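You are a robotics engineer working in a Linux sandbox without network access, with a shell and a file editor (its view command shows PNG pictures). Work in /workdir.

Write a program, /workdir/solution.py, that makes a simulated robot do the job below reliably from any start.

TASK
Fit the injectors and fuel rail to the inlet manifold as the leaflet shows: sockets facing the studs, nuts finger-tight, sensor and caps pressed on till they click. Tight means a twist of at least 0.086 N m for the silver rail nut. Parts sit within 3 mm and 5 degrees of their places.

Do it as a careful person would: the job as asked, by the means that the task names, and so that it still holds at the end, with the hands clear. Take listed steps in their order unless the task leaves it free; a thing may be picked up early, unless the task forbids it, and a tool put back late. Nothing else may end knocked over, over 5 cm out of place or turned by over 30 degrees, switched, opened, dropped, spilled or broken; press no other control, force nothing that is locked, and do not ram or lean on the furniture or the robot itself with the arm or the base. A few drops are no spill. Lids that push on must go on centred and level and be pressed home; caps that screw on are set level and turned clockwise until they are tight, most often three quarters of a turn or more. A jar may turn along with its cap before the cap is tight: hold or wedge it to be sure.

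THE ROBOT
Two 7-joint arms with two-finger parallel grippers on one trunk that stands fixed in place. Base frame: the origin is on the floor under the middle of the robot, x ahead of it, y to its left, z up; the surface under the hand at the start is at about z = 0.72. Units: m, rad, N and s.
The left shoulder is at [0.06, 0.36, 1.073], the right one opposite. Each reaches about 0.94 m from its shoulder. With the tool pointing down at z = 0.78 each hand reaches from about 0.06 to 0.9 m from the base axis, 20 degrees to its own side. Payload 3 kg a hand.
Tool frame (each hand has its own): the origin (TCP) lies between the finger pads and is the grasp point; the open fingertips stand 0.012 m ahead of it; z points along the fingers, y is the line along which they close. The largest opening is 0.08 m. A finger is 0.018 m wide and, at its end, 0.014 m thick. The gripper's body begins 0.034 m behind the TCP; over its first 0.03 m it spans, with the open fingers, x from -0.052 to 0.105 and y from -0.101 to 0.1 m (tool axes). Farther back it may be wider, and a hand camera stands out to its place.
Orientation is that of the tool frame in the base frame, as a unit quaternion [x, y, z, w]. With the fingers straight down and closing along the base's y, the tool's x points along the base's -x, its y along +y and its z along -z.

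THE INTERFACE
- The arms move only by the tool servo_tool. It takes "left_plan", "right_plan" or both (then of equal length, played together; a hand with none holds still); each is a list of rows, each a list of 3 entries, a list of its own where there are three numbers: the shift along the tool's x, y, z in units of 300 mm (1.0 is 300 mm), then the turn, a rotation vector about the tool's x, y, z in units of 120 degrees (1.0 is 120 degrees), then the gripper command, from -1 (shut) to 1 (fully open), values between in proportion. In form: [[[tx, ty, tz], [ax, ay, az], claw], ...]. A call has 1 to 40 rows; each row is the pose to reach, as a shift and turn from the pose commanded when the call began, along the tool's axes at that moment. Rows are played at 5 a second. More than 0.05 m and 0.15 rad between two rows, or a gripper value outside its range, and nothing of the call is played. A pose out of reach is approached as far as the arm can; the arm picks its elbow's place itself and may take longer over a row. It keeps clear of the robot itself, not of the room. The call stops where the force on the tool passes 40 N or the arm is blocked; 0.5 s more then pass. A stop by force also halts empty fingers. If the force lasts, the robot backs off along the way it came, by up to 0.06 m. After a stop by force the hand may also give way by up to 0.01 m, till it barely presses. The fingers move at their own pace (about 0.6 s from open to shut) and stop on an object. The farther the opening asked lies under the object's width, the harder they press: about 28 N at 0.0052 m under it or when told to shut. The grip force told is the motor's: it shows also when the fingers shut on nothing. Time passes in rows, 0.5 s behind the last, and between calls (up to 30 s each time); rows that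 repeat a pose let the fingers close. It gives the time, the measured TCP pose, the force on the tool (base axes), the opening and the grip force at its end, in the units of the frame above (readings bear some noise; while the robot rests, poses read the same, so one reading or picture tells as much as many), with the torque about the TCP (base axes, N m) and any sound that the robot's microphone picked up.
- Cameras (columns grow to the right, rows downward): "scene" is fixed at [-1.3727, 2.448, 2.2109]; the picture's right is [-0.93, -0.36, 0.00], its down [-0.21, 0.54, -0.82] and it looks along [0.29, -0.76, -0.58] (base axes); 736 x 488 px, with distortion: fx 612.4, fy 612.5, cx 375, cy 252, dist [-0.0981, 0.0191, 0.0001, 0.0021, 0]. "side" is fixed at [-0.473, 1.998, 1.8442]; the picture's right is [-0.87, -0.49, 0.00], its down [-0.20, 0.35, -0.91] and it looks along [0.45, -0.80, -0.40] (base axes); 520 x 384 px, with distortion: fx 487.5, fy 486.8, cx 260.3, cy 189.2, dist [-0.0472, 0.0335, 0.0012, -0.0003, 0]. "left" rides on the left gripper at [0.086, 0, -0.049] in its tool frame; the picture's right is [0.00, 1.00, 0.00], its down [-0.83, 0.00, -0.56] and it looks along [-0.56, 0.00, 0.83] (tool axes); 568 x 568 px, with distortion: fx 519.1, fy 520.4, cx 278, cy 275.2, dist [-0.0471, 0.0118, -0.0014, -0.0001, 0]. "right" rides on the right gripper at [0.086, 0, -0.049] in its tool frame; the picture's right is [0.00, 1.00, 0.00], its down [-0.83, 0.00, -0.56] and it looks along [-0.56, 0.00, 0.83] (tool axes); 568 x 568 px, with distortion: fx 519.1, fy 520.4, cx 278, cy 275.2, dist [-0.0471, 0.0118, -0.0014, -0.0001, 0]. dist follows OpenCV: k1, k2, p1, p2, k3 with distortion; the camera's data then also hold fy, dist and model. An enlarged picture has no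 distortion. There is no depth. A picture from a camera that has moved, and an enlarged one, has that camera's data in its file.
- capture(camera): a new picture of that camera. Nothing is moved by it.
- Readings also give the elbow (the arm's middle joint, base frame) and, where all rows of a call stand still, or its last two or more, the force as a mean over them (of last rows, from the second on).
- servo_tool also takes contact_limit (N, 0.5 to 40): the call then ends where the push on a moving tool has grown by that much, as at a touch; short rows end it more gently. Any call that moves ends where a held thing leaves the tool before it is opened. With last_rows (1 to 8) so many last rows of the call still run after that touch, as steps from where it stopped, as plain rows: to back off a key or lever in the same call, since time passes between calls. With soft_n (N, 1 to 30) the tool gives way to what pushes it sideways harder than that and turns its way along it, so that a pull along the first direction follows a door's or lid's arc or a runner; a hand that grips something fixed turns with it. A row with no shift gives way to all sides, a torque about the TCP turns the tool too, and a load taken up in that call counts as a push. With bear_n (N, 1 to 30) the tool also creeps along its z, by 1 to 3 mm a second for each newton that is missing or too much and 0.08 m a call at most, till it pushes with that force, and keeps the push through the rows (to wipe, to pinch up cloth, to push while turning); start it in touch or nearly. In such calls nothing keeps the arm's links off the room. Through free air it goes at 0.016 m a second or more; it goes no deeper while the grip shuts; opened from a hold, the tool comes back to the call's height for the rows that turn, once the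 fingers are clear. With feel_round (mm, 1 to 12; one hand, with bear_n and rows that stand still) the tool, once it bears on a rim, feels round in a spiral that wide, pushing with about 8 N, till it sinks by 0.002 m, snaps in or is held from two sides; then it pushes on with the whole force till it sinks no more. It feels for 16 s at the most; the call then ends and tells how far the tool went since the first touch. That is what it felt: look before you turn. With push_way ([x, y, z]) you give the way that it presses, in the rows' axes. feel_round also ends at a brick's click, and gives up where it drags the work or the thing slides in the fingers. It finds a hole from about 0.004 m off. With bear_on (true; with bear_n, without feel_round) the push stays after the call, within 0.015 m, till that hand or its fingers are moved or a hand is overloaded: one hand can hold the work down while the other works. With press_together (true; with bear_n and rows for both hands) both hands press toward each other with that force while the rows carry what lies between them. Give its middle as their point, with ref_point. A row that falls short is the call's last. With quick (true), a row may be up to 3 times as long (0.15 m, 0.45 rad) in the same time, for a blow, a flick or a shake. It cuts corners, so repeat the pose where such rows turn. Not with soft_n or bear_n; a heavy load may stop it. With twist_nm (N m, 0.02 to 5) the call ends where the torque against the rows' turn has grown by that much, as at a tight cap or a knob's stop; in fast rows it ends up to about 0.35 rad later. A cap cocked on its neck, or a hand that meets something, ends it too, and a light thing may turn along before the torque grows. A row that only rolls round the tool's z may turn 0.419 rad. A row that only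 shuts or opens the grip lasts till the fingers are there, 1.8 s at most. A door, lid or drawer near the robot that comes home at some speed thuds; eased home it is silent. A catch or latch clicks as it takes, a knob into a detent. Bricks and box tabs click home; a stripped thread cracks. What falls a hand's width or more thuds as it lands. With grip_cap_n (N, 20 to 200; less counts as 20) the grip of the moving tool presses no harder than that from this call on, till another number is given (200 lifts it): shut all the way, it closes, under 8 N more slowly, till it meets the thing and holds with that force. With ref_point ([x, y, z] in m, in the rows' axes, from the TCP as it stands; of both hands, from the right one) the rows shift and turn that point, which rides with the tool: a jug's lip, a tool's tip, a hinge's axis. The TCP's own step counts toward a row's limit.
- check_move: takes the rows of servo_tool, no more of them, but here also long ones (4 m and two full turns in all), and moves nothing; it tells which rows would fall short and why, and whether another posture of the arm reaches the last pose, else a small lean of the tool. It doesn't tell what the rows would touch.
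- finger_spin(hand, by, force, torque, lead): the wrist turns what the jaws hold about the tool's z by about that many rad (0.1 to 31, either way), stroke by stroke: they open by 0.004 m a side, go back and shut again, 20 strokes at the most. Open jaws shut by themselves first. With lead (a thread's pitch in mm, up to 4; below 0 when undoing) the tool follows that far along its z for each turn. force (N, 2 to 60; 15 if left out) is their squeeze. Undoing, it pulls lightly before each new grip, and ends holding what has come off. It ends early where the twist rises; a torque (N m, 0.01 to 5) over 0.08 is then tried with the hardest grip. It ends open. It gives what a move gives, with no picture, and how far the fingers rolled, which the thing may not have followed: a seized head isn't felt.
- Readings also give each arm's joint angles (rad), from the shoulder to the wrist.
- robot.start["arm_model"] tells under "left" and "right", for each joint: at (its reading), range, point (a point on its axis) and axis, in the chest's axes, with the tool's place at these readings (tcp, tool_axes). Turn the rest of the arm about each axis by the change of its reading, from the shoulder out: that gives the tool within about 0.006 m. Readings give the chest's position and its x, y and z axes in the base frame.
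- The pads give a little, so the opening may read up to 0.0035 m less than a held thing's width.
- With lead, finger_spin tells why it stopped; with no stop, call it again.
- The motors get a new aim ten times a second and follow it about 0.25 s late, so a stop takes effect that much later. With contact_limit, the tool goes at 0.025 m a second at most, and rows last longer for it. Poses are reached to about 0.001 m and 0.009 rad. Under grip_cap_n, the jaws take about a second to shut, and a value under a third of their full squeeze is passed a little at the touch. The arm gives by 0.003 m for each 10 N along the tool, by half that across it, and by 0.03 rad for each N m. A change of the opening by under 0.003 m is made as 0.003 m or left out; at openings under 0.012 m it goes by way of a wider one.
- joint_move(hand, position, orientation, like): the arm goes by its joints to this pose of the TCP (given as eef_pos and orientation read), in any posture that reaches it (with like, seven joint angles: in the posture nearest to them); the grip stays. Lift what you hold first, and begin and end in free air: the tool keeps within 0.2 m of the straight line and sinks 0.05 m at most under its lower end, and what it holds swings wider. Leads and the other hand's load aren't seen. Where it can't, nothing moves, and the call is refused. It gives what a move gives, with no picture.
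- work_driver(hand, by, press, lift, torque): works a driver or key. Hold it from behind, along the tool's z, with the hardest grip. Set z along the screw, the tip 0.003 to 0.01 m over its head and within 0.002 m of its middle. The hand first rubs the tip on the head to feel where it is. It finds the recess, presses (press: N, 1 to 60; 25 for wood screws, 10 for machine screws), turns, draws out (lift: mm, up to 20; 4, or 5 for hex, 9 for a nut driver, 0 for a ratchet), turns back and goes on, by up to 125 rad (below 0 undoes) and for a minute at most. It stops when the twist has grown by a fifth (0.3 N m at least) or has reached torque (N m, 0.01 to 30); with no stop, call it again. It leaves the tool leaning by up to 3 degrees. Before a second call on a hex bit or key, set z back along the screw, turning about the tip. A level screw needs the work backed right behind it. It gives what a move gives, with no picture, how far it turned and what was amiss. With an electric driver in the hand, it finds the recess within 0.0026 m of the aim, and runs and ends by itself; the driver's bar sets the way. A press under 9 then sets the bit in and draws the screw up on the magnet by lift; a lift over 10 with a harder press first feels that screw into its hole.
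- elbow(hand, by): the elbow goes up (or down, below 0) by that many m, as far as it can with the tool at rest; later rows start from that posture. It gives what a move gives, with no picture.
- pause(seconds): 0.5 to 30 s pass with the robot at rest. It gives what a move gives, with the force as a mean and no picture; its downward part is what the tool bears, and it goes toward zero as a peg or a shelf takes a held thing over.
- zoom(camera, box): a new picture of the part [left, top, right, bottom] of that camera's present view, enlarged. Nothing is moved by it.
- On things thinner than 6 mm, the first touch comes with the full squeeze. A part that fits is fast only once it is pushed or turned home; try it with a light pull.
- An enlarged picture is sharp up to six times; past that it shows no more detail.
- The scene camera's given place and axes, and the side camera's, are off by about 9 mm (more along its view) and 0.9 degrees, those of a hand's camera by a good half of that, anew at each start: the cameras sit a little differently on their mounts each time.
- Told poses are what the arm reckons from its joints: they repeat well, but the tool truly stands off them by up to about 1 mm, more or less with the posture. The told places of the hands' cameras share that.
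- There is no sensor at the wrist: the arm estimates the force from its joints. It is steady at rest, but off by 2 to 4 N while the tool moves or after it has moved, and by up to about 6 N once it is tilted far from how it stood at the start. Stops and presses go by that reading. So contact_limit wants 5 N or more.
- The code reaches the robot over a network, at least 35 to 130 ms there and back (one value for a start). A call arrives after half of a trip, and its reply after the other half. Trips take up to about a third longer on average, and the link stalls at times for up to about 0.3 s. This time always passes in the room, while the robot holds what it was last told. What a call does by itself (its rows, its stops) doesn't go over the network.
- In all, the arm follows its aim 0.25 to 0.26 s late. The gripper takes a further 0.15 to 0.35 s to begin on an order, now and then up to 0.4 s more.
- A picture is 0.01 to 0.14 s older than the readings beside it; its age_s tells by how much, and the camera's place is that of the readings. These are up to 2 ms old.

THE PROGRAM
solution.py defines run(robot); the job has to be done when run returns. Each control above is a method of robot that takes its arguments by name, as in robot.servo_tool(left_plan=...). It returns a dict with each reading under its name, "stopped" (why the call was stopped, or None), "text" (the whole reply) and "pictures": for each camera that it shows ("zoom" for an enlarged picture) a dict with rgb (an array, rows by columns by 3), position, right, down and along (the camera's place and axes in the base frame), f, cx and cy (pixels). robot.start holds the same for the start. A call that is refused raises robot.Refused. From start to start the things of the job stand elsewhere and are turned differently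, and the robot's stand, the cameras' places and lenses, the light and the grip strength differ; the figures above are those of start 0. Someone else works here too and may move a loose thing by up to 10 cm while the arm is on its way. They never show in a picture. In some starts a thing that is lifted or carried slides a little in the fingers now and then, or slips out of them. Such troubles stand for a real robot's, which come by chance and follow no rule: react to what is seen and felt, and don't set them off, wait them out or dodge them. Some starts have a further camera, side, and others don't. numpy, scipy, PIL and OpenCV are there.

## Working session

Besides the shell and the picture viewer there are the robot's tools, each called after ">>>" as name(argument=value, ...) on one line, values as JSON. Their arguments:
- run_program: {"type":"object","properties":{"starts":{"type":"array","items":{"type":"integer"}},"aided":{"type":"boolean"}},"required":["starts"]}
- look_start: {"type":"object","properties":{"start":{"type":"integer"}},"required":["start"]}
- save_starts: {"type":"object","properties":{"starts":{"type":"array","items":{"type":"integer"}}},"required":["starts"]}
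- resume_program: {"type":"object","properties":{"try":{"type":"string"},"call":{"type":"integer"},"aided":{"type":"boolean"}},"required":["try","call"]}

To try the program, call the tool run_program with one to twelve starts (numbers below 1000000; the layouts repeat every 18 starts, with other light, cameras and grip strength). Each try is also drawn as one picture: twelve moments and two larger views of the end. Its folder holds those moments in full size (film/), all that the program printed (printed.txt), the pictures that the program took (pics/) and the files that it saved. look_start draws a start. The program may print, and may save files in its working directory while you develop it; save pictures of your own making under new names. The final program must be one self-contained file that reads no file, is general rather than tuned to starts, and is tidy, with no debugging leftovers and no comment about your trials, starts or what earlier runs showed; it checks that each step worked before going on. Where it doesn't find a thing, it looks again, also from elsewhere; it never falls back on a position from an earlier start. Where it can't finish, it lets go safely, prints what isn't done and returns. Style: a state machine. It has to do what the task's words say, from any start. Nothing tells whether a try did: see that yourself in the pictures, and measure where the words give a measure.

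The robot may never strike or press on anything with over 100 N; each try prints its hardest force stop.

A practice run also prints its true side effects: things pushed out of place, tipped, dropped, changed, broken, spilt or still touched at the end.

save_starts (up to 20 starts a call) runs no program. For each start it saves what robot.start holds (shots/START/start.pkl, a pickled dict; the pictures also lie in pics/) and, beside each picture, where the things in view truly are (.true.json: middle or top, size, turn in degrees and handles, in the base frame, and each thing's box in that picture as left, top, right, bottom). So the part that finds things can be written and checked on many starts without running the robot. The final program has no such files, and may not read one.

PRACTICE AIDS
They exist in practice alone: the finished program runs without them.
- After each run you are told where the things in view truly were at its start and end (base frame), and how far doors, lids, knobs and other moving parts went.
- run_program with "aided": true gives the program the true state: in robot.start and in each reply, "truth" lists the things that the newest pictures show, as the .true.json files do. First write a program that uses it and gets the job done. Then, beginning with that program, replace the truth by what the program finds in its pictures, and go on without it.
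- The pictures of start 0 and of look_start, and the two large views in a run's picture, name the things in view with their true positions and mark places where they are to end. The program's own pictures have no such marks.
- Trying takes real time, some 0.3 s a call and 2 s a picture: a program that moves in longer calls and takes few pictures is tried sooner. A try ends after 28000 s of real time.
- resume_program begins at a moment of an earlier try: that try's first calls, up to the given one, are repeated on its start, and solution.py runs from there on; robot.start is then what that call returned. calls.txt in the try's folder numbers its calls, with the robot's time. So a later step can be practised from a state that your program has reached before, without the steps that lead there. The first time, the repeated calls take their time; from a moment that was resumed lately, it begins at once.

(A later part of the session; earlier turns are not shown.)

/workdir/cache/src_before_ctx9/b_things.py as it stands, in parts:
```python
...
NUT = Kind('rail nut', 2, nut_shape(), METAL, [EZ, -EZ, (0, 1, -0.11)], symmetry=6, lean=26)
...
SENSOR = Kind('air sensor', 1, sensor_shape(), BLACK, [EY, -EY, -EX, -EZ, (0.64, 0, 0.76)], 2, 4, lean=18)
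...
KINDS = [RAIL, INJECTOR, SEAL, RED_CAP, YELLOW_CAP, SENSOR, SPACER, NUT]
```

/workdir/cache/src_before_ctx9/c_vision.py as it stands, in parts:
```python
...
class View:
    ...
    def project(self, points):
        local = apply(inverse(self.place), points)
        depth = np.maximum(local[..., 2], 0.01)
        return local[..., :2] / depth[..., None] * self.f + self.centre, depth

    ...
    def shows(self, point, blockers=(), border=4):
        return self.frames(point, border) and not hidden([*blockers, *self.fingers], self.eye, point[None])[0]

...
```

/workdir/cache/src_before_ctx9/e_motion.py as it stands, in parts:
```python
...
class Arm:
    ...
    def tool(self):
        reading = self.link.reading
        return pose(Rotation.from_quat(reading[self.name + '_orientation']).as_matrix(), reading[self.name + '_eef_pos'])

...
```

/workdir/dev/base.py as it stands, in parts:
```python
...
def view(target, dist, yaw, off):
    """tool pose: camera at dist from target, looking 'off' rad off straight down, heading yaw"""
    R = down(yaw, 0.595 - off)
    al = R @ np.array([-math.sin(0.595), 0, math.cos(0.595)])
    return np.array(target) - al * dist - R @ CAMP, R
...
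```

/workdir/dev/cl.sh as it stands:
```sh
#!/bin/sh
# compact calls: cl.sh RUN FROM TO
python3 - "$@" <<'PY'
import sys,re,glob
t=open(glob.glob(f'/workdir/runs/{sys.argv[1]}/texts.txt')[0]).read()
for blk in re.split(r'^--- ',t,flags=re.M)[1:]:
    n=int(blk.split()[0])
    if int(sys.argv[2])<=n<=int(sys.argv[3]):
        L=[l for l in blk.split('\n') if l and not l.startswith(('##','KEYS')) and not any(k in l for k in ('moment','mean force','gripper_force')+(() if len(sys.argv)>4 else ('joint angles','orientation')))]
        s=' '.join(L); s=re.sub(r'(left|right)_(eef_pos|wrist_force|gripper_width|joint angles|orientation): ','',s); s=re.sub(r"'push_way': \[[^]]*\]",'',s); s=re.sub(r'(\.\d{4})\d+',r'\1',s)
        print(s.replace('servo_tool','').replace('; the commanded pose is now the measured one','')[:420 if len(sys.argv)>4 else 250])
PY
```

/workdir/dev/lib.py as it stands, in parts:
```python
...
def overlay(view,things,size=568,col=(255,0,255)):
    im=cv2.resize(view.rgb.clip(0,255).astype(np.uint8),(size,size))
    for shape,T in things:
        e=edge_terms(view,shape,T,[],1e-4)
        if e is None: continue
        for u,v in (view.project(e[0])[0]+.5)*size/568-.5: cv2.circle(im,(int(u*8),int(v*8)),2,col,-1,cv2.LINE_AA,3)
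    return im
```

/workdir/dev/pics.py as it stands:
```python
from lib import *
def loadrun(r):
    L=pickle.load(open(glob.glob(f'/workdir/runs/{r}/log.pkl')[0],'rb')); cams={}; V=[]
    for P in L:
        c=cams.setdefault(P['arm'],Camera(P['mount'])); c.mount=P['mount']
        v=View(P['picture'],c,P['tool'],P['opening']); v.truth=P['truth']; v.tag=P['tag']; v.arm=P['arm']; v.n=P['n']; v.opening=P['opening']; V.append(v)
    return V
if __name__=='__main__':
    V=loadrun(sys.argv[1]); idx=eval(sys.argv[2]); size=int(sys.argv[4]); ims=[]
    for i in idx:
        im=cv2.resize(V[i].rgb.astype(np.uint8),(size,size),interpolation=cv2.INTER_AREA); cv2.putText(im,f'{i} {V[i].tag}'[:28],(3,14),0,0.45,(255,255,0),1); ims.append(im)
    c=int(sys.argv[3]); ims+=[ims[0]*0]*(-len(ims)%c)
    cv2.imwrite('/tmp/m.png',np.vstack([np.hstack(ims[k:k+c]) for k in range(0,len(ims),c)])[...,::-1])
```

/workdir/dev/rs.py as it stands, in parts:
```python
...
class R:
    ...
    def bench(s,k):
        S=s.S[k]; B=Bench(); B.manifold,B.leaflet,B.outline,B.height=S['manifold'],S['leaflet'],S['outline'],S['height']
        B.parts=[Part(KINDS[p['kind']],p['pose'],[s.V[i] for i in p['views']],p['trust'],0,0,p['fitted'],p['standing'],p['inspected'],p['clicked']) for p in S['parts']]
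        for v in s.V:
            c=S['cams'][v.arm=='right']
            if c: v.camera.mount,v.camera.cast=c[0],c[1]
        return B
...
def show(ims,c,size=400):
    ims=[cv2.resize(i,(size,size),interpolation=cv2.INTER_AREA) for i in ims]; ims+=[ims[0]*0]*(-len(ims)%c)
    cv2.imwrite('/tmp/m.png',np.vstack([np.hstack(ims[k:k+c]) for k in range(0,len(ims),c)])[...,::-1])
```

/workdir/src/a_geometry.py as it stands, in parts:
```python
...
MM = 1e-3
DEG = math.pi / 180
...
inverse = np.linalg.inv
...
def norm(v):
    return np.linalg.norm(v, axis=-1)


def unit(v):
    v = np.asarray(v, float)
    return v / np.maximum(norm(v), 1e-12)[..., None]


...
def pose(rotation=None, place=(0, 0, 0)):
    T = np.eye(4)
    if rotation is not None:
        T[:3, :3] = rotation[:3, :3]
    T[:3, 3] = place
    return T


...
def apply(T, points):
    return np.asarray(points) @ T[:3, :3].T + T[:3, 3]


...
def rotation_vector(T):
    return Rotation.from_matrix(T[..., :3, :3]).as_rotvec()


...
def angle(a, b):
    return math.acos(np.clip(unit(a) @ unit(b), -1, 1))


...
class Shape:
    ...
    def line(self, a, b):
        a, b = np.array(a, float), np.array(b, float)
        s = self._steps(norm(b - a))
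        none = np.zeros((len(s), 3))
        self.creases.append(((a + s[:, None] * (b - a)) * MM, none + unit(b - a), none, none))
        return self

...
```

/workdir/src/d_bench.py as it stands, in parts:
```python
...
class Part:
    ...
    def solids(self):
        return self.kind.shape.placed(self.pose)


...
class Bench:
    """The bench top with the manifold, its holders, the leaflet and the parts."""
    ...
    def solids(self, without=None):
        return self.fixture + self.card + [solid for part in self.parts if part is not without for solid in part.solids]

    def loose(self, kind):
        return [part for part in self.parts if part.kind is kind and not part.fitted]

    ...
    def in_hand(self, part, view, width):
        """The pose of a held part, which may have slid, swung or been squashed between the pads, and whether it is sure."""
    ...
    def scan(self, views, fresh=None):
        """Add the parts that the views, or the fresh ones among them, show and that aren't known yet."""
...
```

```bash
cd /workdir && n=$(grep -n "air sensor at" runs/028_start120/trace.txt | head -1 | cut -d: -f1); tail -n +$n runs/028_start120/trace.txt | cut -c1-170 | head -90
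```

```text
     l air sensor at [-56 198  11] -> spot[0.5  0.38] c14.6 th80 pick10 tip15 w38+14
     cpu 6.7
[136] t982 c352 p85 approach
     refit (array([ 0.6, -0.6,  0.2]), '1 deg', 'sharp 0.59')
     l air sensor at [-56 198  11] -> spot[0.5  0.38] c2.5 th80 pick10 tip15 w38+14
[137] t993 c354 p86 pick
[138] t1001 c359 p86 carry
     slide [-0.9  0.3  0.6] [-0.3  0.1 -0.1] drift [0. 0. 0.] open 37.4
[139] t1004 c361 p87 put_down
     362 servo_tool stopped in row 7 (left hand): the force on the tool changed by as much as was asked; the commanded pose now li 
[140] t1006 c362 p87 release
[141] t1010 c365 p87 choose
     l air sensor at [-118  260   11] -> holder(35, 405) c9.2 th63 pick27 tip24 w38+14
[142] t1010 c365 p87 approach
     refit (array([-1.9, -1.8,  0.7]), '0 deg', 'sharp 0.68')
     l air sensor at [-120  258   11] -> holder(35, 405) c4.3 th63 pick27 tip24 w38+14
[143] t1016 c367 p88 pick
[144] t1024 c372 p88 carry
     slide [-0.1  0.3  0.7] [ 0.7  0.4 -0.9] drift [-0.1  0.2 -0. ] open 37.1
[145] t1034 c374 p89 insert
     376 servo_tool stopped in row 7 (left hand): the force on the tool changed by as much as was asked; the commanded pose now li 
     left 0.2
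[146] t1037 c376 p89 release
[147] t1040 c379 p89 choose
     l air sensor at [ 35 405  28] -> SEAT c3.1 th0 pick0 tip18 w22+14
[148] t1040 c379 p89 approach
     refit (array([ 0.5, -0.1, -0.2]), '1 deg', 'sharp 0.92')
     l air sensor at [ 36 405  28] -> SEAT c2.9 th0 pick1 tip18 w22+14
[149] t1045 c381 p90 pick
[150] t1052 c386 p90 carry
     slide [-0.3  0.3  1.2] [-0.4  9.4  0.1] drift [-0.4  0.2  0.5] open 21.3
[151] t1061 c388 p91 replan
     l air sensor at [ 76  61 120] -> SEAT c2.2 th9 pick1 tip16 w22+14
[152] t1061 c388 p91 carry
     slide [-0.9  0.   0.7] [-0.2  0.3 -0.3] drift [-0.7  0.2  0.2] open 21.3
[153] t1064 c390 p92 insert
     392 servo_tool stopped in row 4 (left hand): the force on the tool changed by as much as was asked; the commanded pose now li 
     393 servo_tool stopped in row 4 (left hand): the force on the tool changed by as much as was asked; the commanded pose now li 
     394 servo_tool stopped in row 6 (left hand): it sank and bears again, or is held from two sides; the commanded pose is now th 
     395 servo_tool stopped in row 2 (left hand): the force on the tool changed by as much as was asked; the commanded pose now li 
    TROUBLE the air sensor does not go in
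[154] t1075 c395 p92 recover
[155] t1077 c396 p92 replan
     l air sensor at [ 71  61 134] -> SEAT c6.5 th10 pick1 tip16 w22+14
[156] t1077 c396 p92 carry
     slide [-0.3  0.1  0.3] [ 0.2 -0.  -0. ] drift [-0.6  0.1  0.3] open 21.3
[157] t1078 c398 p93 insert
     400 servo_tool stopped in row 4 (left hand): the force on the tool changed by as much as was asked; the commanded pose now li 
     401 servo_tool stopped in row 4 (left hand): the force on the tool changed by as much as was asked; the commanded pose now li 
     402 servo_tool stopped in row 6 (left hand): it sank and bears again, or is held from two sides; the commanded pose is now th 
     403 servo_tool stopped in row 2 (left hand): the force on the tool changed by as much as was asked; the commanded pose now li 
    TROUBLE the air sensor does not go in
[158] t1089 c403 p93 recover
[159] t1092 c404 p93 replan
     l air sensor at [ 71  60 135] -> spot[ 0.54 -0.12] c12.3 th10 pick1 tip15 w22+14
[160] t1092 c404 p93 carry
     slide [0.1 0.  0.1] [ 0.1  0.1 -0.1] drift [0. 0. 0.] open 21.3
[161] t1097 c406 p94 put_down
     407 servo_tool stopped in row 6 (left hand): the force on the tool changed by as much as was asked; the commanded pose now li 
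[162] t1099 c407 p94 release
[163] t1103 c410 p94 choose
[164] t1103 c410 p94 review
     near_seat 2 rail nut (array([ 0.6,  0.5, -0.9]), array([ 1.1, -0.2, -0.3]))
     near_seat 2 rail nut (array([ 0.3,  0.1, -0. ]), array([ 0.8, -0.2, 17.7]))
     near_seat 2 red cap (array([0.5, 0.6, 0.1]), array([ 0.2,  0.2, -0. ]))
     near_seat 2 yellow cap (array([0.8, 0.2, 0.4]), array([-0.2, -1.4, -0. ]))
[165] t1113 c422 p104 choose
     l air sensor at [ -88 -250   20] -> SEAT c2.5 th12 pick28 tip18 w22+14
[166] t1113 c422 p104 approach
     refit (array([-13.1,  -6.6,   0.4]), '2 deg', 'sharp 0.73')
     l air sensor at [-101 -257   20] -> SEAT c2.3 th12 pick28 tip18 w22+14
[167] t1123 c426 p105 approach
     refit (array([-0.5, -0.1,  0. ]), '0 deg', 'sharp 0.74')
     l air sensor at [-102 -257   20] -> SEAT c2.3 th12 pick28 tip18 w22+14
[168] t1124 c428 p106 pick
[169] t1132 c433 p106 carry
     slide [0.3 0.2 0.7] [ 0.   0.8 -0.2] drift [ 0.  -0.1  0.8] open 21.3
[170] t1138 c435 p107 insert
     437 servo_tool stopped in row 7 (left hand): the force on the tool changed by as much as was asked; the commanded pose now li 
     441 servo_tool  ['heard: snap']
     left 0.1
[171] t1147 c442 p107 release
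[172] t1151 c445 p107 check
     near_seat 1 air sensor (array([-0.4,  0.2,  0.5]), array([ 0.5, -2.6, -0. ]))
     near_seat 3 air sensor (array([ 0.2, -0.3,  0.5]), array([-3.6,  0.4, -0.6]))
[173] t1159 c450 p110 choose
[174] t1159 c450 p110 review
     near_seat 2 rail nut (array([ 0.6,  0.5, -0.9]), array([ 1.4, -0.2, -0.6]))
     near_seat 2 rail nut (array([0.3, 0. , 0. ]), array([ 1. ,  0.3, 17.3]))
     near_seat 2 red cap (array([0.5, 0.7, 0.3]), array([ 0.3, -0.5,  0. ]))
```

```bash
cd /workdir && cat > /tmp/a.py <<'E'
from rs import *
r=R('028_start118')
P=np.array([0.519,0.059,0.775])
B=r.bench(143); print(apply(inverse(B.manifold),P)*1e3)
for k in (143,146,148,152,153,156,159):
    b=r.bench(k); print(k,[(np.round(apply(inverse(b.manifold),p.point)*1e3),round(p.trust,2),np.round(p.pose[2,:3],1)) for p in b.loose(NUT)])
ims=[]
for i in range(110,202):
    v=r.V[i]
    if v.shows(P+unit(v.eye-P)*12*MM,B.solids()) and len(ims)<20:
        px,d=v.project(P); h=0.04*v.f/d
        M=np.array([[2*h/240,0,px[0]-h],[0,2*h/240,px[1]-h]])
        im=cv2.warpAffine(v.rgb.clip(0,255).astype(np.uint8),M,(240,240),flags=cv2.WARP_INVERSE_MAP|cv2.INTER_CUBIC)
        cv2.putText(im,str(i),(3,14),0,0.5,(255,255,0),1); ims.append(im)
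show(ims,5,240)
E
./py /tmp/a.py; sed -n 1,118p src/b_things.py
```

```text
[-59.41  29.07  55.26]
143 [(array([-78.,  60.,   5.]), np.float64(0.22), array([-0.,  0., -1.]))]
146 [(array([-78.,  60.,   5.]), np.float64(0.22), array([-0.,  0., -1.]))]
148 [(array([-78.,  60.,   5.]), np.float64(0.23), array([-0.,  0., -1.]))]
152 []
153 [(array([-82.,  44.,   5.]), np.float64(0.63), array([ 0.,  0., -1.]))]
156 [(array([350., 335.,   8.]), np.float64(0.2), array([-0.1,  1. , -0.2]))]
159 [(array([303., 119.,   9.]), np.float64(0.21), array([-0.1,  1. , -0.1]))]
# ---------------------------------------------------------------------------------------------
# The things of the job
# ---------------------------------------------------------------------------------------------
# The manifold's frame lies on the bench under the middle boss; the studs stand toward -x, and y
# runs along the row of bosses. A part's frame lies in its lower end, with the same axes once the
# part is fitted.

NOTHING, GREEN, BLUE, RED, YELLOW, BLACK, GREY, METAL, PLATE, WOOD, PAPER = range(11)
ORIGIN = (0, 0, 0)
BOSSES = [(0, y) for y in (-78, 0, 78)]
STUDS = [(-40, y) for y in (-39, 39)]
PORT, NIPPLE, VALVE = (75, 60), (75, -60), (0, -88)
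RACK_HOLES = [(35, y) for y in (215, 270, 325)]
BLOCK_HOLE = (35, 405)


def manifold_shape():
    shape = Shape(1.0)
    shape.box((-70, -135, 0), (110, 135, 6), PLATE)
    shape.box((-62, -112, 1), (-52, 112, 50), GREY, fillet=3)
    shape.lathe((75, 0, 36), EY, [(30, -105), (30, 95)], GREY)
    shape.lathe((75, 0, 36), EY, [(31, -125), (31, -105), (30, -105), (30, -104)], GREY, edges=False)
    shape.lathe((75, 0, 36), EY, [(26, -140), (26, -125)], GREY, edges=False)
    shape.lathe((75, 0, 36), EY, [(31, 95), (31, 116)], GREY, edges=False)
    for x, y in itertools.product((-60, 100), (-125, 125)):
        shape.lathe((x, y, 0), EZ, [(7, 6), (7, 10)], GREY, edges=False)
    for x, y in BOSSES:
        shape.lathe((0, y, 26), EX, [(17, -52), (17, 75)], GREY)
        shape.lathe((x, y, 0), EZ, [(14, 26), (14, 56.5)], GREY)
        shape.lathe((x, y, 0), EZ, [(14, 56.5), (14, 60.5)], GREY, edges=False)
        shape.ring((x, y, 0), EZ, 9.9, 59.6, 1, sunk=1).ring((x, y, 0), EZ, 13.5, 60.5)
        shape.ring((-62, y, 26.3), -EX, 13.8, 0.05, 1)
    for x, y in STUDS:
        shape.lathe((x, y, 0), EZ, [(11, 6), (8.5, 109), (3.9, 109), (3.9, 154.1), (3, 155)], GREY, (1, 2, 4))
    shape.lathe((*PORT, 0), EZ, [(15, 36), (15, 80), (14.5, 80.5)], GREY, (2,))
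    shape.ring((*PORT, 0), EZ, 6.8, 79.6, 1, sunk=1)
    shape.lathe((*NIPPLE, 0), EZ, [(9, 36), (9, 72)], GREY, (1,))
    shape.lathe((*NIPPLE, 0), EZ, [(3.6, 72), (3.6, 83), (2.6, 84)], YELLOW, (0, 1, 2))
    return shape


def holder_shape(low, high, holes, radius):
    shape = Shape(1.0).box(low, high, WOOD, fillet=0.6)
    for x, y in holes:
        shape.ring((x, y, 0), EZ, radius, high[2] - 1, 1, sunk=1).ring((x, y, 0), EZ, radius + 1, high[2], 1)
    return shape


def leaflet_shape():
    """A tent card; its frame lies under the middle of the front edge, with x toward the back."""
    shape = Shape(5.0)
    for foot, run in ((0, 134), (193, -59)):
        shape.box((-1, -210, 0), (1, 210, math.hypot(run, 265)), PAPER,
                  at=shift(foot * MM) @ turn(EY * math.atan2(run, 265)))
    return shape


def bush_shape(radius, height, bore, colour):
    shape = Shape(0.4).lathe(ORIGIN, EZ, [(radius, 0.3), (radius, height - 0.3)], colour)
    for end, facing in ((0, -1), (height, 1)):
        shape.ring(ORIGIN, EZ, radius, end - 0.6 * facing)
        shape.ring(ORIGIN, EZ, bore, end - facing, facing, sunk=1)
    return shape


def cap_shape(colour):
    shape = Shape(0.4).lathe(ORIGIN, EZ, [(7.5, 0.3), (7.5, 16.6)], colour)
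    shape.ring(ORIGIN, EZ, 7.5, 0.6).ring(ORIGIN, EZ, 7.5, 13).ring(ORIGIN, EZ, 6.6, 17, 1)
    return shape.ring(ORIGIN, EZ, 4.4, 0, -1).ring(ORIGIN, EZ, 6.6, 0, -1)


def nut_shape():
    shape = Shape(0.4).lathe(ORIGIN, EZ, [(8.5, 0), (8.5, 1.5)], METAL, (0, 1))
    for spin in spins(3, math.pi):
        shape.box((-3.75, -6.5, 1.5), (3.75, 6.5, 11), METAL, edges=False, at=spin)
    corners = [apply(spin, (7.5, 0, 0)) for spin in spins(6)]
    for a, b in zip(corners, corners[1:] + corners[:1]):
        shape.line(a + 11 * EZ, b + 11 * EZ).line(a + 2.5 * EZ, a + 11 * EZ)
    return shape.ring(ORIGIN, EZ, 4.25, 11, 1).ring(ORIGIN, EZ, 4.25, 0, -1)


def injector_shape():
    shape = Shape(0.5)
    shape.lathe(ORIGIN, EZ, [(3.5, 0), (4.55, 1.5), (4.55, 24), (8.4, 24), (8.4, 40.3)], METAL, (0, 3))
    shape.lathe(ORIGIN, EZ, [(8.5, 40.3), (8.5, 65.3), (7.8, 66)], BLUE, (0, 1, 2))
    shape.lathe(ORIGIN, EZ, [(5.5, 66), (5.5, 77.8), (4.2, 80)], METAL, (1, 2))
    shape.ring(ORIGIN, EZ, 5.6, 73.8).ring(ORIGIN, EZ, 5.6, 76.4)
    return shape.box((-21.8, -7, 50), (-6, 7, 62), BLACK, fillet=1.5)


def sensor_shape():
    shape = Shape(0.5).lathe(ORIGIN, EZ, [(5.05, 0), (6.55, 2), (6.55, 13)], BLACK, (0,))
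    shape.box((-11.9, -10.9, 13), (11.9, 10.9, 29), BLACK, fillet=2.5)
    return shape.box((-26, -7, 17), (-11, 7, 27), METAL, fillet=1.2)


def rail_shape():
    shape = Shape(1.0).box((-9.4, -100, 10.6), (9.4, 100, 28), YELLOW, fillet=2.5)
    for x, y in BOSSES:
        shape.lathe((x, y, 0), EZ, [(10.5, 0), (10.5, 11)], YELLOW, (0,))
    for x, y in STUDS:
        shape.box((-50, y - 10, 24), (-8, y + 10, 28), YELLOW, fillet=0.8).ring((x, y, 0), EZ, 4.7, 27.5, 1, sunk=1)
    shape.lathe((*VALVE, 0), EZ, [(3.65, 28), (3.65, 39), (2.65, 40)], YELLOW, (0, 1, 2))
    return shape.lathe((0, 0, 19.2), EY, [(3.85, 100), (3.85, 122)], YELLOW, (1,))


def hand_shape():
    """The gripper's body with its camera and the wrist, in the tool frame."""
    shape = Shape()
    for x, y, front in ((16, 89, -34), (12, 96, -36), (20, 90, -38), (12, 102, -41), (18.5, 98, -46), (27, 25, -60)):
        shape.box((-x, -y, -112), (x, y, front), edges=False)
    shape.box((-51, -17, -80), (-20, 17, -44.5), edges=False)
    shape.box((-11.5, -12, -28), (11.5, 12, -4.5), edges=False, at=shift(82.5 * MM, 0, -51 * MM) @ turn(-0.6 * EY))
    shape.box((0, -7, -5), (75, 7, 5), edges=False, at=shift(25 * MM, 0, -95 * MM) @ turn(-0.45 * EY))
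    shape.box((30, -28, -155), (92, 28, -112), edges=False, at=turn(45 * DEG * EZ))
    return shape.lathe(ORIGIN, EZ, [(48, -260), (48, -110)], edges=False)
```

View /tmp/m.png

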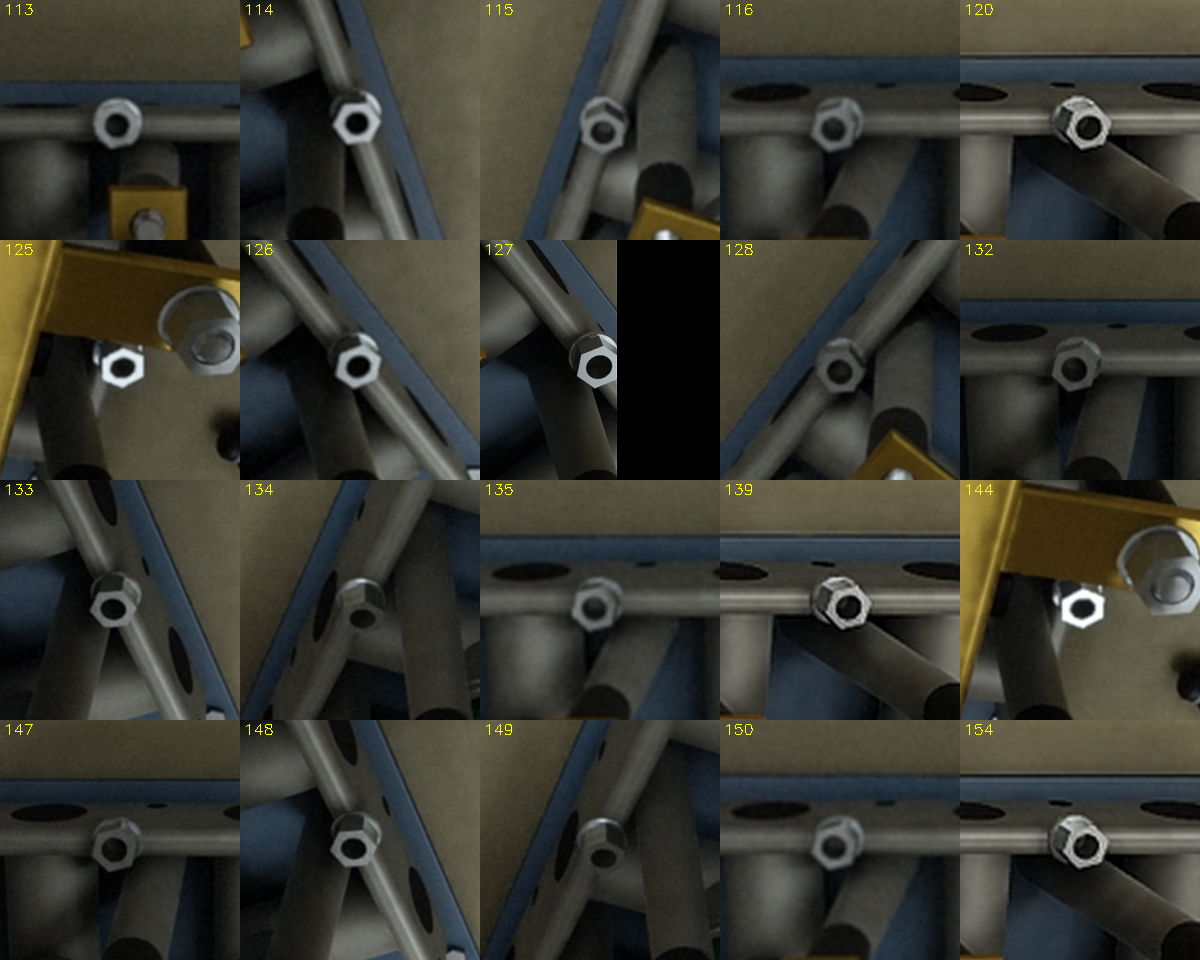

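```bash
cd /workdir && cat > /tmp/a.py <<'E'
from rs import *
r=R('028_start118')
P=np.array([0.519,0.059,0.775])
B=r.bench(142); B.parts=[p for p in B.parts if p.fitted or p.kind is not NUT]
rel=lambda p:np.round(apply(inverse(B.manifold),p)*1e3)
dec=Bench.is_decoy
def isd(self,part):
    d=dec(self,part)
    if part.kind is NUT and part.trust>0.0: print('      option',rel(part.point),'up',np.round(part.pose[2,:3],1),'trust %.2f merit %.0f sharp %.2f'%(part.trust,part.merit,part.sharp),'decoy' if d else '')
    return d
Bench.is_decoy=isd
sd=Bench.seeds
def seeds(self,kind,view,pixel,views):
    s=sd(self,kind,view,pixel,views)
    if kind is NUT: print('   seeds',[rel(p) for p in s],'off %.0f px'%norm(pixel-view.project(P)[0]))
    return s
Bench.seeds=seeds
for i in range(113,126):
    print('view',i); B.parts=[p for p in B.parts if p.fitted or p.kind is not NUT]
    B.scan(r.V[i-2:i+1],[r.V[i]])
    print('  ->',[rel(p.point) for p in B.loose(NUT)],flush=True)
E
./py /tmp/a.py | cut -c1-140 | head -120
```

```text
view 113
   seeds [array([-168.,  271.,    7.])] off 323 px
   seeds [array([-173.,  175.,    7.])] off 227 px
      option [-171.  175.    8.] up [ 0.   1.  -0.2] trust 0.00 merit 15 sharp 0.05 
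      option [-171.  175.    8.] up [ 0.   1.  -0.2] trust 0.00 merit 15 sharp 0.04 
   seeds [array([-70.,  99.,   7.]), array([-71.,  98.,  11.])] off 84 px
      option [-73. 121.  28.] up [-0.3  0.7 -0.6] trust 0.01 merit 0 sharp 0.16 
   seeds [array([-223.,  220.,    7.])] off 314 px
   seeds [array([-194.,  273.,    7.])] off 343 px
   seeds [array([-46., 135.,   7.]), array([-46., 134.,  11.])] off 124 px
  -> []
view 114
   seeds [array([-173.,  168.,    7.])] off 183 px
      option [-172.  170.    8.] up [ 0.   1.  -0.1] trust 0.00 merit 14 sharp 0.05 
      option [-175.  170.    8.] up [-0.1  1.  -0. ] trust 0.00 merit 13 sharp 0.05 
      option [-172.  172.    7.] up [-0.  0.  1.] trust 0.00 merit 14 sharp 0.05 
      option [-173.  172.    5.] up [ 0.  0. -1.] trust 0.00 merit 14 sharp 0.05 
   seeds [array([-71.,  84.,   7.]), array([-71.,  82.,  10.])] off 45 px
   seeds [array([-71.,  38.,   7.]), array([-74.,  19.,  62.])] off 22 px
      option [-57.  37.  28.] up [ 0.7 -0.5 -0.5] trust 0.00 merit 6 sharp 0.42 decoy
      option [-61.  27.  53.] up [0.9 0.3 0.1] trust 0.02 merit 5 sharp 0.37 decoy
  -> []
view 115
  -> []
view 116
   seeds [array([-253.,  280.,    7.])] off 361 px
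   seeds [array([-170.,  365.,    7.])] off 391 px
   seeds [array([-241.,  329.,    7.])] off 396 px
   seeds [array([-222.,  223.,    7.])] off 287 px
   seeds [array([-162.,  286.,    7.])] off 308 px
   seeds [array([-219.,  346.,    7.])] off 397 px
   seeds [array([-270.,  364.,    7.])] off 450 px
   seeds [array([-277.,  297.,    7.])] off 395 px
   seeds [array([-202.,  345.,    7.])] off 387 px
   seeds [array([-211.,  354.,    7.])] off 401 px
  -> []
view 117
   seeds [array([-60., 305.,   7.])] off 342 px
   seeds [array([-16., 135.,   7.]), array([-16., 135.,  13.])] off 154 px
   seeds [array([-68., 335.,   7.])] off 380 px
   seeds [array([-68., 208.,   7.])] off 227 px
  -> []
view 118
   seeds [array([-63., 499.,   7.])] off 626 px
      option [-62. 499.   8.] up [ 0.   1.  -0.2] trust 0.00 merit 21 sharp 0.07 
      option [-62. 499.   8.] up [ 0.   1.  -0.2] trust 0.00 merit 20 sharp 0.07 
      option [-65. 500.   5.] up [-0. -0. -1.] trust 0.00 merit 28 sharp 0.05 
      option [-67. 502.   7.] up [-0. -0.  1.] trust 0.00 merit 32 sharp 0.06 
  -> []
view 119
   seeds [array([-262.,  531.,    7.])] off 624 px
   seeds [array([-242.,  543.,    7.])] off 628 px
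  -> []
view 120
   seeds [array([-254.,   19.,    7.])] off 227 px
      option [-259.   17.    8.] up [ 0.1  0.9 -0.3] trust 0.00 merit 22 sharp 0.07 
      option [-258.   18.    8.] up [ 0.1  1.  -0.3] trust 0.00 merit 20 sharp 0.06 
      option [-262.   18.    7.] up [0. 0. 1.] trust 0.00 merit 15 sharp 0.04 
      option [-257.   17.    5.] up [-0. -0. -1.] trust 0.00 merit 17 sharp 0.03 
   seeds [array([-303.,  -13.,    7.])] off 291 px
  -> []
view 121
  -> []
view 122
  -> []
view 123
   seeds [array([-244., -270.,    7.])] off 417 px
      option [-244. -271.    8.] up [-0.   1.  -0.1] trust 0.00 merit 21 sharp 0.05 
      option [-244. -271.    8.] up [-0.   1.  -0.2] trust 0.00 merit 21 sharp 0.05 
      option [-242. -272.    5.] up [-0. -0. -1.] trust 0.00 merit 20 sharp 0.07 
   seeds [array([-306., -253.,    7.])] off 440 px
  -> []
view 124
   seeds [array([-30., 157.,   7.])] off 231 px
   seeds [array([-18., 150.,   7.]), array([-17., 149.,  10.])] off 227 px
   seeds [array([-20., 135.,   7.]), array([-19., 134.,  10.])] off 203 px
   seeds [array([  4., 136.,   7.]), array([  5., 135.,  11.])] off 225 px
  -> []
view 125
   seeds [array([-84.,  64.,   7.]), array([-83.,  62.,  10.])] off 11 px
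      option [-77.  64.  10.] up [ 0.1  1.  -0.2] trust 0.07 merit 37 sharp 0.27 
      option [-79.  62.   8.] up [ 0.1  1.  -0.1] trust 0.07 merit 38 sharp 0.23 
      option [-80.  61.   7.] up [-0. -0.  1.] trust 0.08 merit 50 sharp 0.26 
      option [-78.  60.   5.] up [-0.  0. -1.] trust 0.22 merit 54 sharp 0.52 
      option [-76.  61.   9.] up [ 0.  1. -0.] trust 0.07 merit 45 sharp 0.25 
      option [-77.  61.   9.] up [ 0.   1.  -0.1] trust 0.06 merit 44 sharp 0.24 
      option [-79.  61.   7.] up [-0. -0.  1.] trust 0.10 merit 53 sharp 0.29 
      option [-78.  60.   5.] up [-0.  0. -1.] trust 0.22 merit 57 sharp 0.54 
  -> [array([-78.,  60.,   5.])]
```

```bash
cd /workdir && cat > /tmp/a.py <<'E'
from rs import *
r=R('028_start120')
ims=[]
for k in (150,152):
    job=r.job(k); B=job.bench; part=job.held; v=r.V[r.S[k]['pics']]
    part.pose=v.tool@inverse(job.hop.grip); guess=part.pose
    T,sure=B.in_hand(part,v,job.hop.width)
    bright=lambda v:v
    v.rgb=np.clip(255*(v.rgb/255)**0.6,0,255)
    ims+=[overlay(v,[]),overlay(v,[(SENSOR.shape,guess)]),overlay(v,[(SENSOR.shape,T)])]
show(ims,3,440)
E
./py /tmp/a.py; dev/cl.sh 028_start120 382 396 | cut -c1-200
```

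```text
382 pick  {'left_plan': 1} t: 1045.7 [0.6628, 0.5346, 0.806] [2.2, 0.8, 1.3] 0.036
383 pick  {'left_plan': 7, 'contact_limit': 10} t: 1047.7 [0.6629, 0.535, 0.7723] [1.7, 0.0, 2.1] 0.036
384 pick  {'left_plan': 4, 'contact_limit': 8} t: 1049.0 [0.6635, 0.5352, 0.7557] [1.7, 0.9, 1.3] 0.036
385 pick  {'left_plan': 1} t: 1050.2 [0.6635, 0.5352, 0.7556] [2.0, 1.8, 0.4] 0.0213
386 pick  {'left_plan': 9, 'contact_limit': 15} t: 1052.5 [0.6633, 0.5343, 0.7957] [-0.4, 0.6, -1.7] 0.0213
387 carry  {'left_plan': 34} t: 1061.3 [0.7042, 0.1908, 0.8463] [1.8, -0.2, -0.6] 0.0213
388 carry zoom {'camera': 'left', 'box': [41.8108, 90.4458, 519.3649, 568.0]} 1.16 times; it has an f, cx and cy of its own
389 carry  {'left_plan': 3} t: 1064.0 [0.703, 0.1904, 0.8425] [0.7, -1.3, 0.4] 0.0213
390 carry zoom {'camera': 'left', 'box': [40.5289, 91.9749, 516.5540, 568.0]} 1.16 times; it has an f, cx and cy of its own
391 insert  {'left_plan': 3, 'contact_limit': 8} t: 1065.6 [0.7006, 0.1896, 0.8307] [1.6, -0.3, 2.3] 0.0213
392 insert  {'left_plan': 7, 'contact_limit': 7} t: 1066.8 [0.7008, 0.1906, 0.8272] [-1.6, -1.8, 1.5] 0.0213 stopped in row 4 (left hand): the force on the tool changed by as much as was asked; the co
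393 insert  {'left_plan': 5, 'contact_limit': 13} t: 1068.1 [0.7007, 0.1905, 0.8272] [-0.1, -2.0, 0.0] 0.0213 stopped in row 4 (left hand): the force on the tool changed by as much as was asked; the c
394 insert  {'left_plan': 6, 'bear_n': 10, , 'feel_round': 4} t: 1073.6 [0.6979, 0.1905, 0.8204] [2.3, -1.4, 2.1] 0.0213 the left tool went since the first touch: [-0.0029, 0.0, -0.0068] stopped in ro
395 insert  {'left_plan': 2, 'contact_limit': 8} t: 1074.6 [0.6979, 0.1905, 0.8204] [1.6, -1.3, 2.5] 0.0213 stopped in row 2 (left hand): the force on the tool changed by as much as was asked; the com
396 recover  {'left_plan': 9, 'contact_limit': 15} t: 1077.0 [0.6976, 0.1905, 0.8599] [-0.3, -0.2, -0.7] 0.0213
```

View /tmp/m.png

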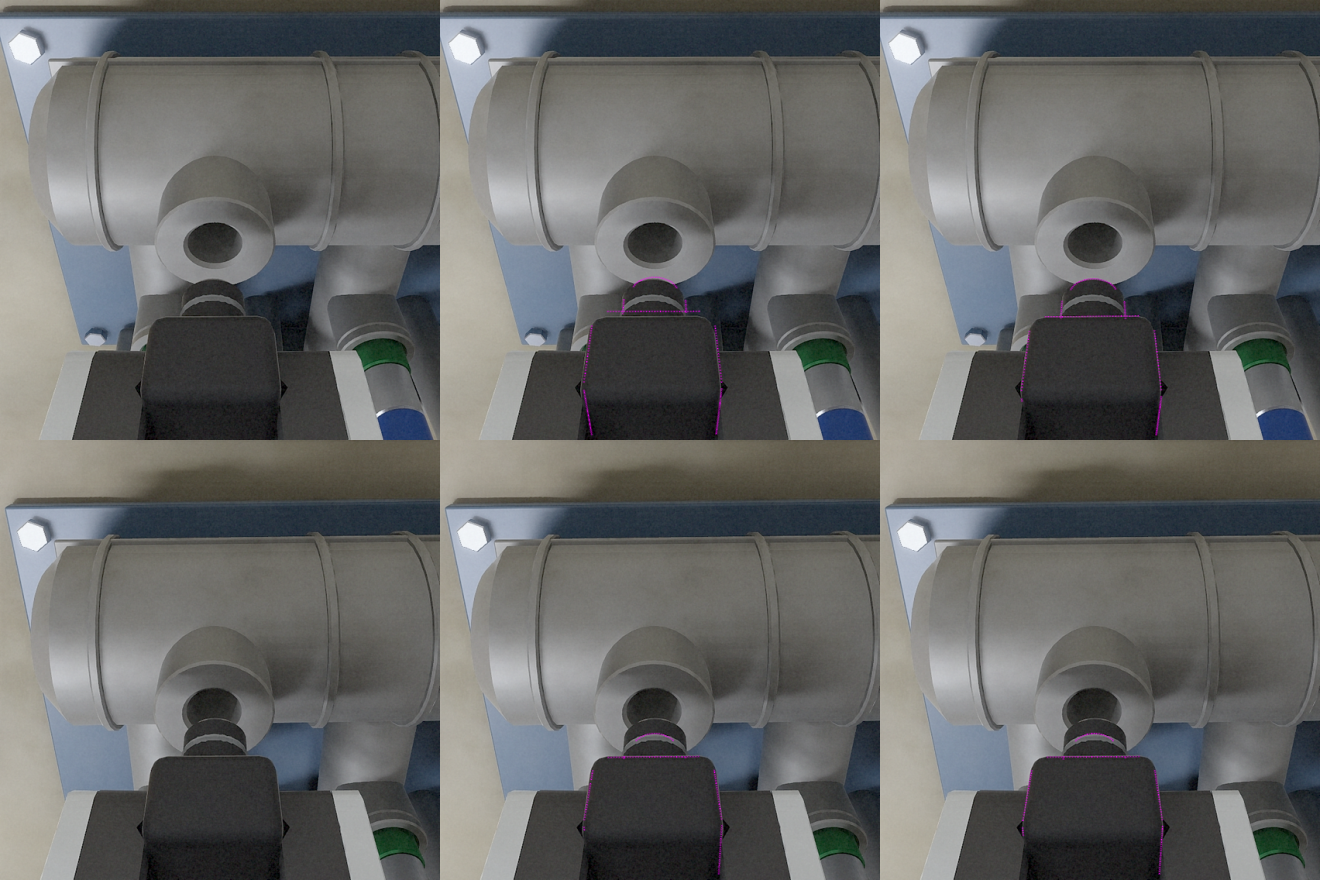

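```bash
cd /workdir && cat > /tmp/a.py <<'E'
from rs import *
r=R('028_start120')
fe=fit_edges
import rs,lib
def fit(shape,T,views,spread,blur,frame=None,blockers=(),calibrate=False):
    T2,f=fe(shape,T,views,spread,blur,frame,blockers,calibrate)
    d=inverse(frame)@T2@inverse(G)@frame; d0=inverse(frame)@T@inverse(G)@frame
    print('   start',np.round(d0[:3,3]*1e3,1),np.round(rotation_vector(d0)/DEG,1),'->',np.round(d[:3,3]*1e3,1),np.round(rotation_vector(d)/DEG,1),'found %.2f'%f)
    return T2,f
lib.fit_edges=fit
for k in (150,152,169):
    job=r.job(k); B=job.bench; part=job.held; v=r.V[r.S[k]['pics']]
    G=part.pose=v.tool@inverse(job.hop.grip)
    T,sure=B.in_hand(part,v,job.hop.width)
    d=inverse(job.hop.grip)@inverse(T)@v.tool
    print(k,np.round(d[:3,3]*1e3,1),np.round(rotation_vector(d)/DEG,1),sure)
E
./py /tmp/a.py; grep -h -A1 -E "air sensor at.*(SEAT|holder)" -A4 runs/02[4-8]*/trace.txt | grep slide | awk '{$1=$1};1' | cut -c1-50 | grep -v -E "\] \[ ?-?[0-2]\.[0-9]? +-?[0-2]\.[0-9]? " | head -30; cat dev/t_hand.py
```

```text
   start [ 0. -0.  0.] [-0.  0.  0.] -> [-0.1 -0.2 -1. ] [ 0.2  1.8 -0.2] found 0.61
150 [0.1 0.2 1. ] [-0.2 -1.8  0.2] True
   start [-0.  0.  0.] [-0. -0.  0.] -> [ 0.8 -0.  -0.9] [-0.  -0.3  0.1] found 0.65
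152 [-1.   0.   0.7] [ 0.   0.3 -0.1] True
   start [-0.  0.  0.] [0. 0. 0.] -> [-0.4 -0.2 -0.6] [ 0.1 -0.7  0.2] found 0.74
169 [0.3 0.2 0.7] [-0.   0.7 -0.2] True
slide [ 1.6 0. -0.5] [ 0.5 3.5 -0.4] drift [-0.1 0
slide [ 1.1 -0.1 0.8] [-0.6 -5.3 0.2] drift [0. 0.
slide [ 0.5 -0.1 0.5] [ 0.1 -4.5 0.1] drift [0. 0.
slide [0.6 0.5 0.4] [ 0.4 3.8 -0.1] drift [-0.4 0.
slide [1.5 0.2 0. ] [ 0.1 -4.6 0.3] drift [ 1. -0.
slide [0.4 0.3 0.3] [ 0.2 -3.3 -0.1] drift [0.3 0.
slide [-0.3 0.3 1.2] [-0.4 9.4 0.1] drift [-0.4 0.
from lib import *
C=pickle.load(open('/workdir/cache/hand.pkl','rb'))
def case(c):
    S,P=c['S'],c['P']; B=Bench(); B.manifold,B.leaflet,B.outline,B.height=S['manifold'],S['leaflet'],S['outline'],S['height']
    B.parts=[Part(KINDS[p['kind']],p['pose'],[],p['trust'],0,0,p['fitted'],p['standing']) for p in S['parts']]
    cam=S['cams'][P['arm']=='right']; K=Camera(cam[0]); K.cast=cam[1]
    v=View(P['picture'],K,P['tool'],P['opening']); part=B.parts[S['held']]; part.pose=v.tool@inverse(S['hop']['grip'])
    name={'rail nut':'nut','fuel rail':'rail','air sensor':'sensor'}.get(part.kind.name,part.kind.name.split()[-1])
    t=min((t for t in P['truth'] if name in t['name']),key=lambda t:norm(part.point-t['centre']),default=None)
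    return B,part,v,S['hop']['width'],t
if __name__=='__main__':
    errs={}; t0=time.time()
    for c in C:
        if len(sys.argv)>1 and c['d']<4.5: continue
        B,part,v,w,t=case(c)
        if t is None: continue
        T,sure=B.in_hand(part,v,w); e=(t['centre']-apply(T,part.kind.shape.middle))*1e3
        if c["d"]>4.5 or norm(e)>3.3 or not sure: print(sure,c['run'],c['k'],part.kind.name,'guess %.1f'%c['d'],e.round(1),'tilt',t['tilt'],'fit %.0f'%(angle(T[:3,2],EZ)/DEG))
        else: errs.setdefault(part.kind.name,[]).append([*e,abs(t['tilt']-angle(T[:3,2],EZ)/DEG)])
    for k,e in errs.items(): print(k,len(e),np.mean(e,0),np.std(e,0))
    print(time.time()-t0)
```

```bash
cd /workdir && cat > /tmp/a.py <<'E'
from rs import *
ims=[]
for run in ('028_start120','028_start121','028_start119'):
    r=R(run)
    for k,S in enumerate(r.S[:-1]):
        if S['state']=='approach' and KINDS[S['parts'][S['hop']['part']]['kind']] is SENSOR:
            B=r.bench(k+1); p=B.loose(SENSOR)[0]; v=r.V[r.S[k+1]['pics']-1]; T=p.pose
            if abs(T[2,2])>0.5: continue
            # resample the picture on the plane through the stem's axis facing the camera
            z=T[:3,2]; e=unit(v.eye-T[:3,3]); x=unit(np.cross(e,z)); n=np.cross(z,x)
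            u,w=np.meshgrid(np.arange(-10,10,0.05),np.arange(-3,17,0.05))
            rad=np.sqrt(np.maximum(6.55**2-u**2,0))
            P=T[:3,3]+(u[...,None]*x+w[...,None]*z+rad[...,None]*n)*MM
            im=cv2.remap(255*(v.rgb/255)**0.5,v.project(P)[0].astype(np.float32),None,cv2.INTER_CUBIC).clip(0,255).astype(np.uint8)
            for h in range(0,15): cv2.line(im,(0,(h+3)*20),(12+12*(h%5==0),(h+3)*20),(255,0,255),1)
            ims.append(im); print(run,k,'elev %.0f'%(90-angle(e,z)/DEG))
            break
show(ims,3,400)
E
./py /tmp/a.py
```

```text
028_start120 136 elev -20
028_start121 122 elev -20
028_start119 148 elev 66
```

View /tmp/m.png

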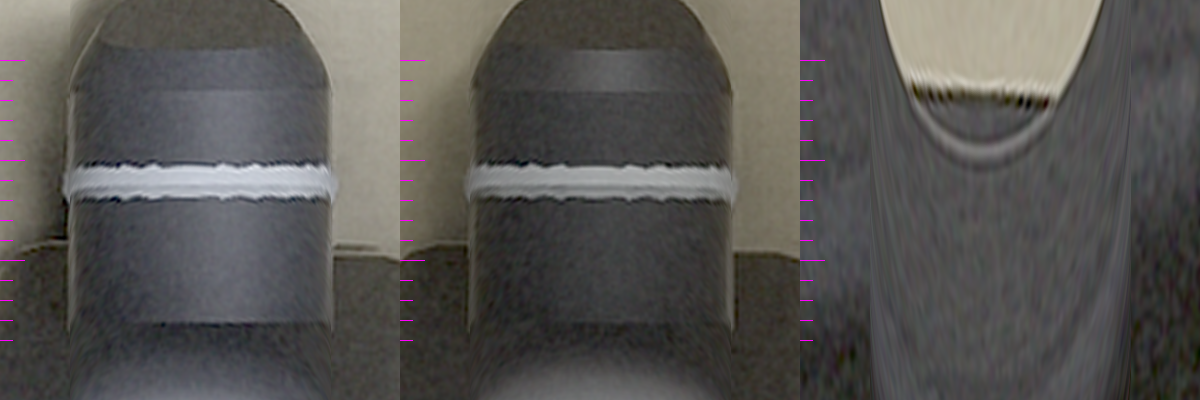

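```bash
cd /workdir && sed -n 140,300p src/a_geometry.py | grep -n -A22 -E "def lathe|def edges"
```

```text
13:    def lathe(self, base, axis, profile, colour=None, rings=(), edges=True):
14-        """A body turned about an axis; the profile lists (radius, height) from the base on."""
15-        base, R = np.array(base, float), frame_about(axis)
16-        a = np.linspace(0, 2 * math.pi, 16, endpoint=False)
17-        circle = np.column_stack([np.cos(a), np.sin(a), 0 * a]) @ R.T
18-        for (r0, h0), (r1, h1) in zip(profile, profile[1:]):
19-            if h1 > h0:
20-                low, high, wide = base + R[:, 2] * h0, base + R[:, 2] * h1, max(r0, r1)
21-                self.solids.append(Solid(pose(R, (low + high) / 2 * MM), np.array([wide, wide, (h1 - h0) / 2]) * MM,
22-                                         (r0 * MM, r1 * MM), colour,
23-                                         np.vstack([low + r0 * circle, high + r1 * circle]) * MM))
24-                if edges and h1 - h0 > 2:
25-                    self._side(low, high, r0, r1)
26-        for index in rings:
27-            self.ring(base, axis, *profile[index])
28-        return self
29-
30-    def box(self, low, high, colour=None, fillet=0.0, edges=True, at=np.eye(4)):
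31-        low, high = np.array(low, float), np.array(high, float)
32-        middle, half = (low + high) / 2, (high - low) / 2
33-        centre, size = at @ pose(None, middle * MM), (half - 0.3 * fillet) * MM
34-        corners = apply(centre, size * list(itertools.product((-1, 1), repeat=3)))
35-        self.solids.append(Solid(centre, size, None, colour, corners))
--
85:    def edges(self, eye):
86-        """The edge points that face an eye, their tangents, and the points to test for being hidden."""
87-        found = []
88-        if self.creases:
89-            p, tangent, normal, lift = (np.concatenate(column) for column in zip(*self.creases))
90-            found.append((p, tangent, p + lift, ((eye - p) * normal).sum(1) >= 0))
91-        if self.sides:
92-            p, radius, axis, bounds = (np.concatenate(column) for column in zip(*self.sides))
93-            out = eye - p
94-            out -= axis * (out * axis).sum(1, keepdims=True)
95-            lean = np.minimum(radius / np.maximum(norm(out), 1e-9), 1)[:, None]
96-            for sign in (-1, 1):
97-                normal = lean * unit(out) + sign * np.sqrt(1 - lean ** 2) * np.cross(axis, unit(out))
98-                rim = p + radius[:, None] * normal
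99-                facing = (np.einsum('nij,nj->ni', bounds, normal) >= 0).all(1) & (lean[:, 0] < 0.7)
100-                found.append((rim, axis, rim, facing))
101-        points, tangents, probes, facing = (np.concatenate(column) for column in zip(*found))
102-        return points[facing], tangents[facing], probes[facing]
103-
104-    def placed(self, T):
105-        return [solid._replace(centre=T @ solid.centre, corners=apply(T, solid.corners)) for solid in self.solids]
106-
107-
```

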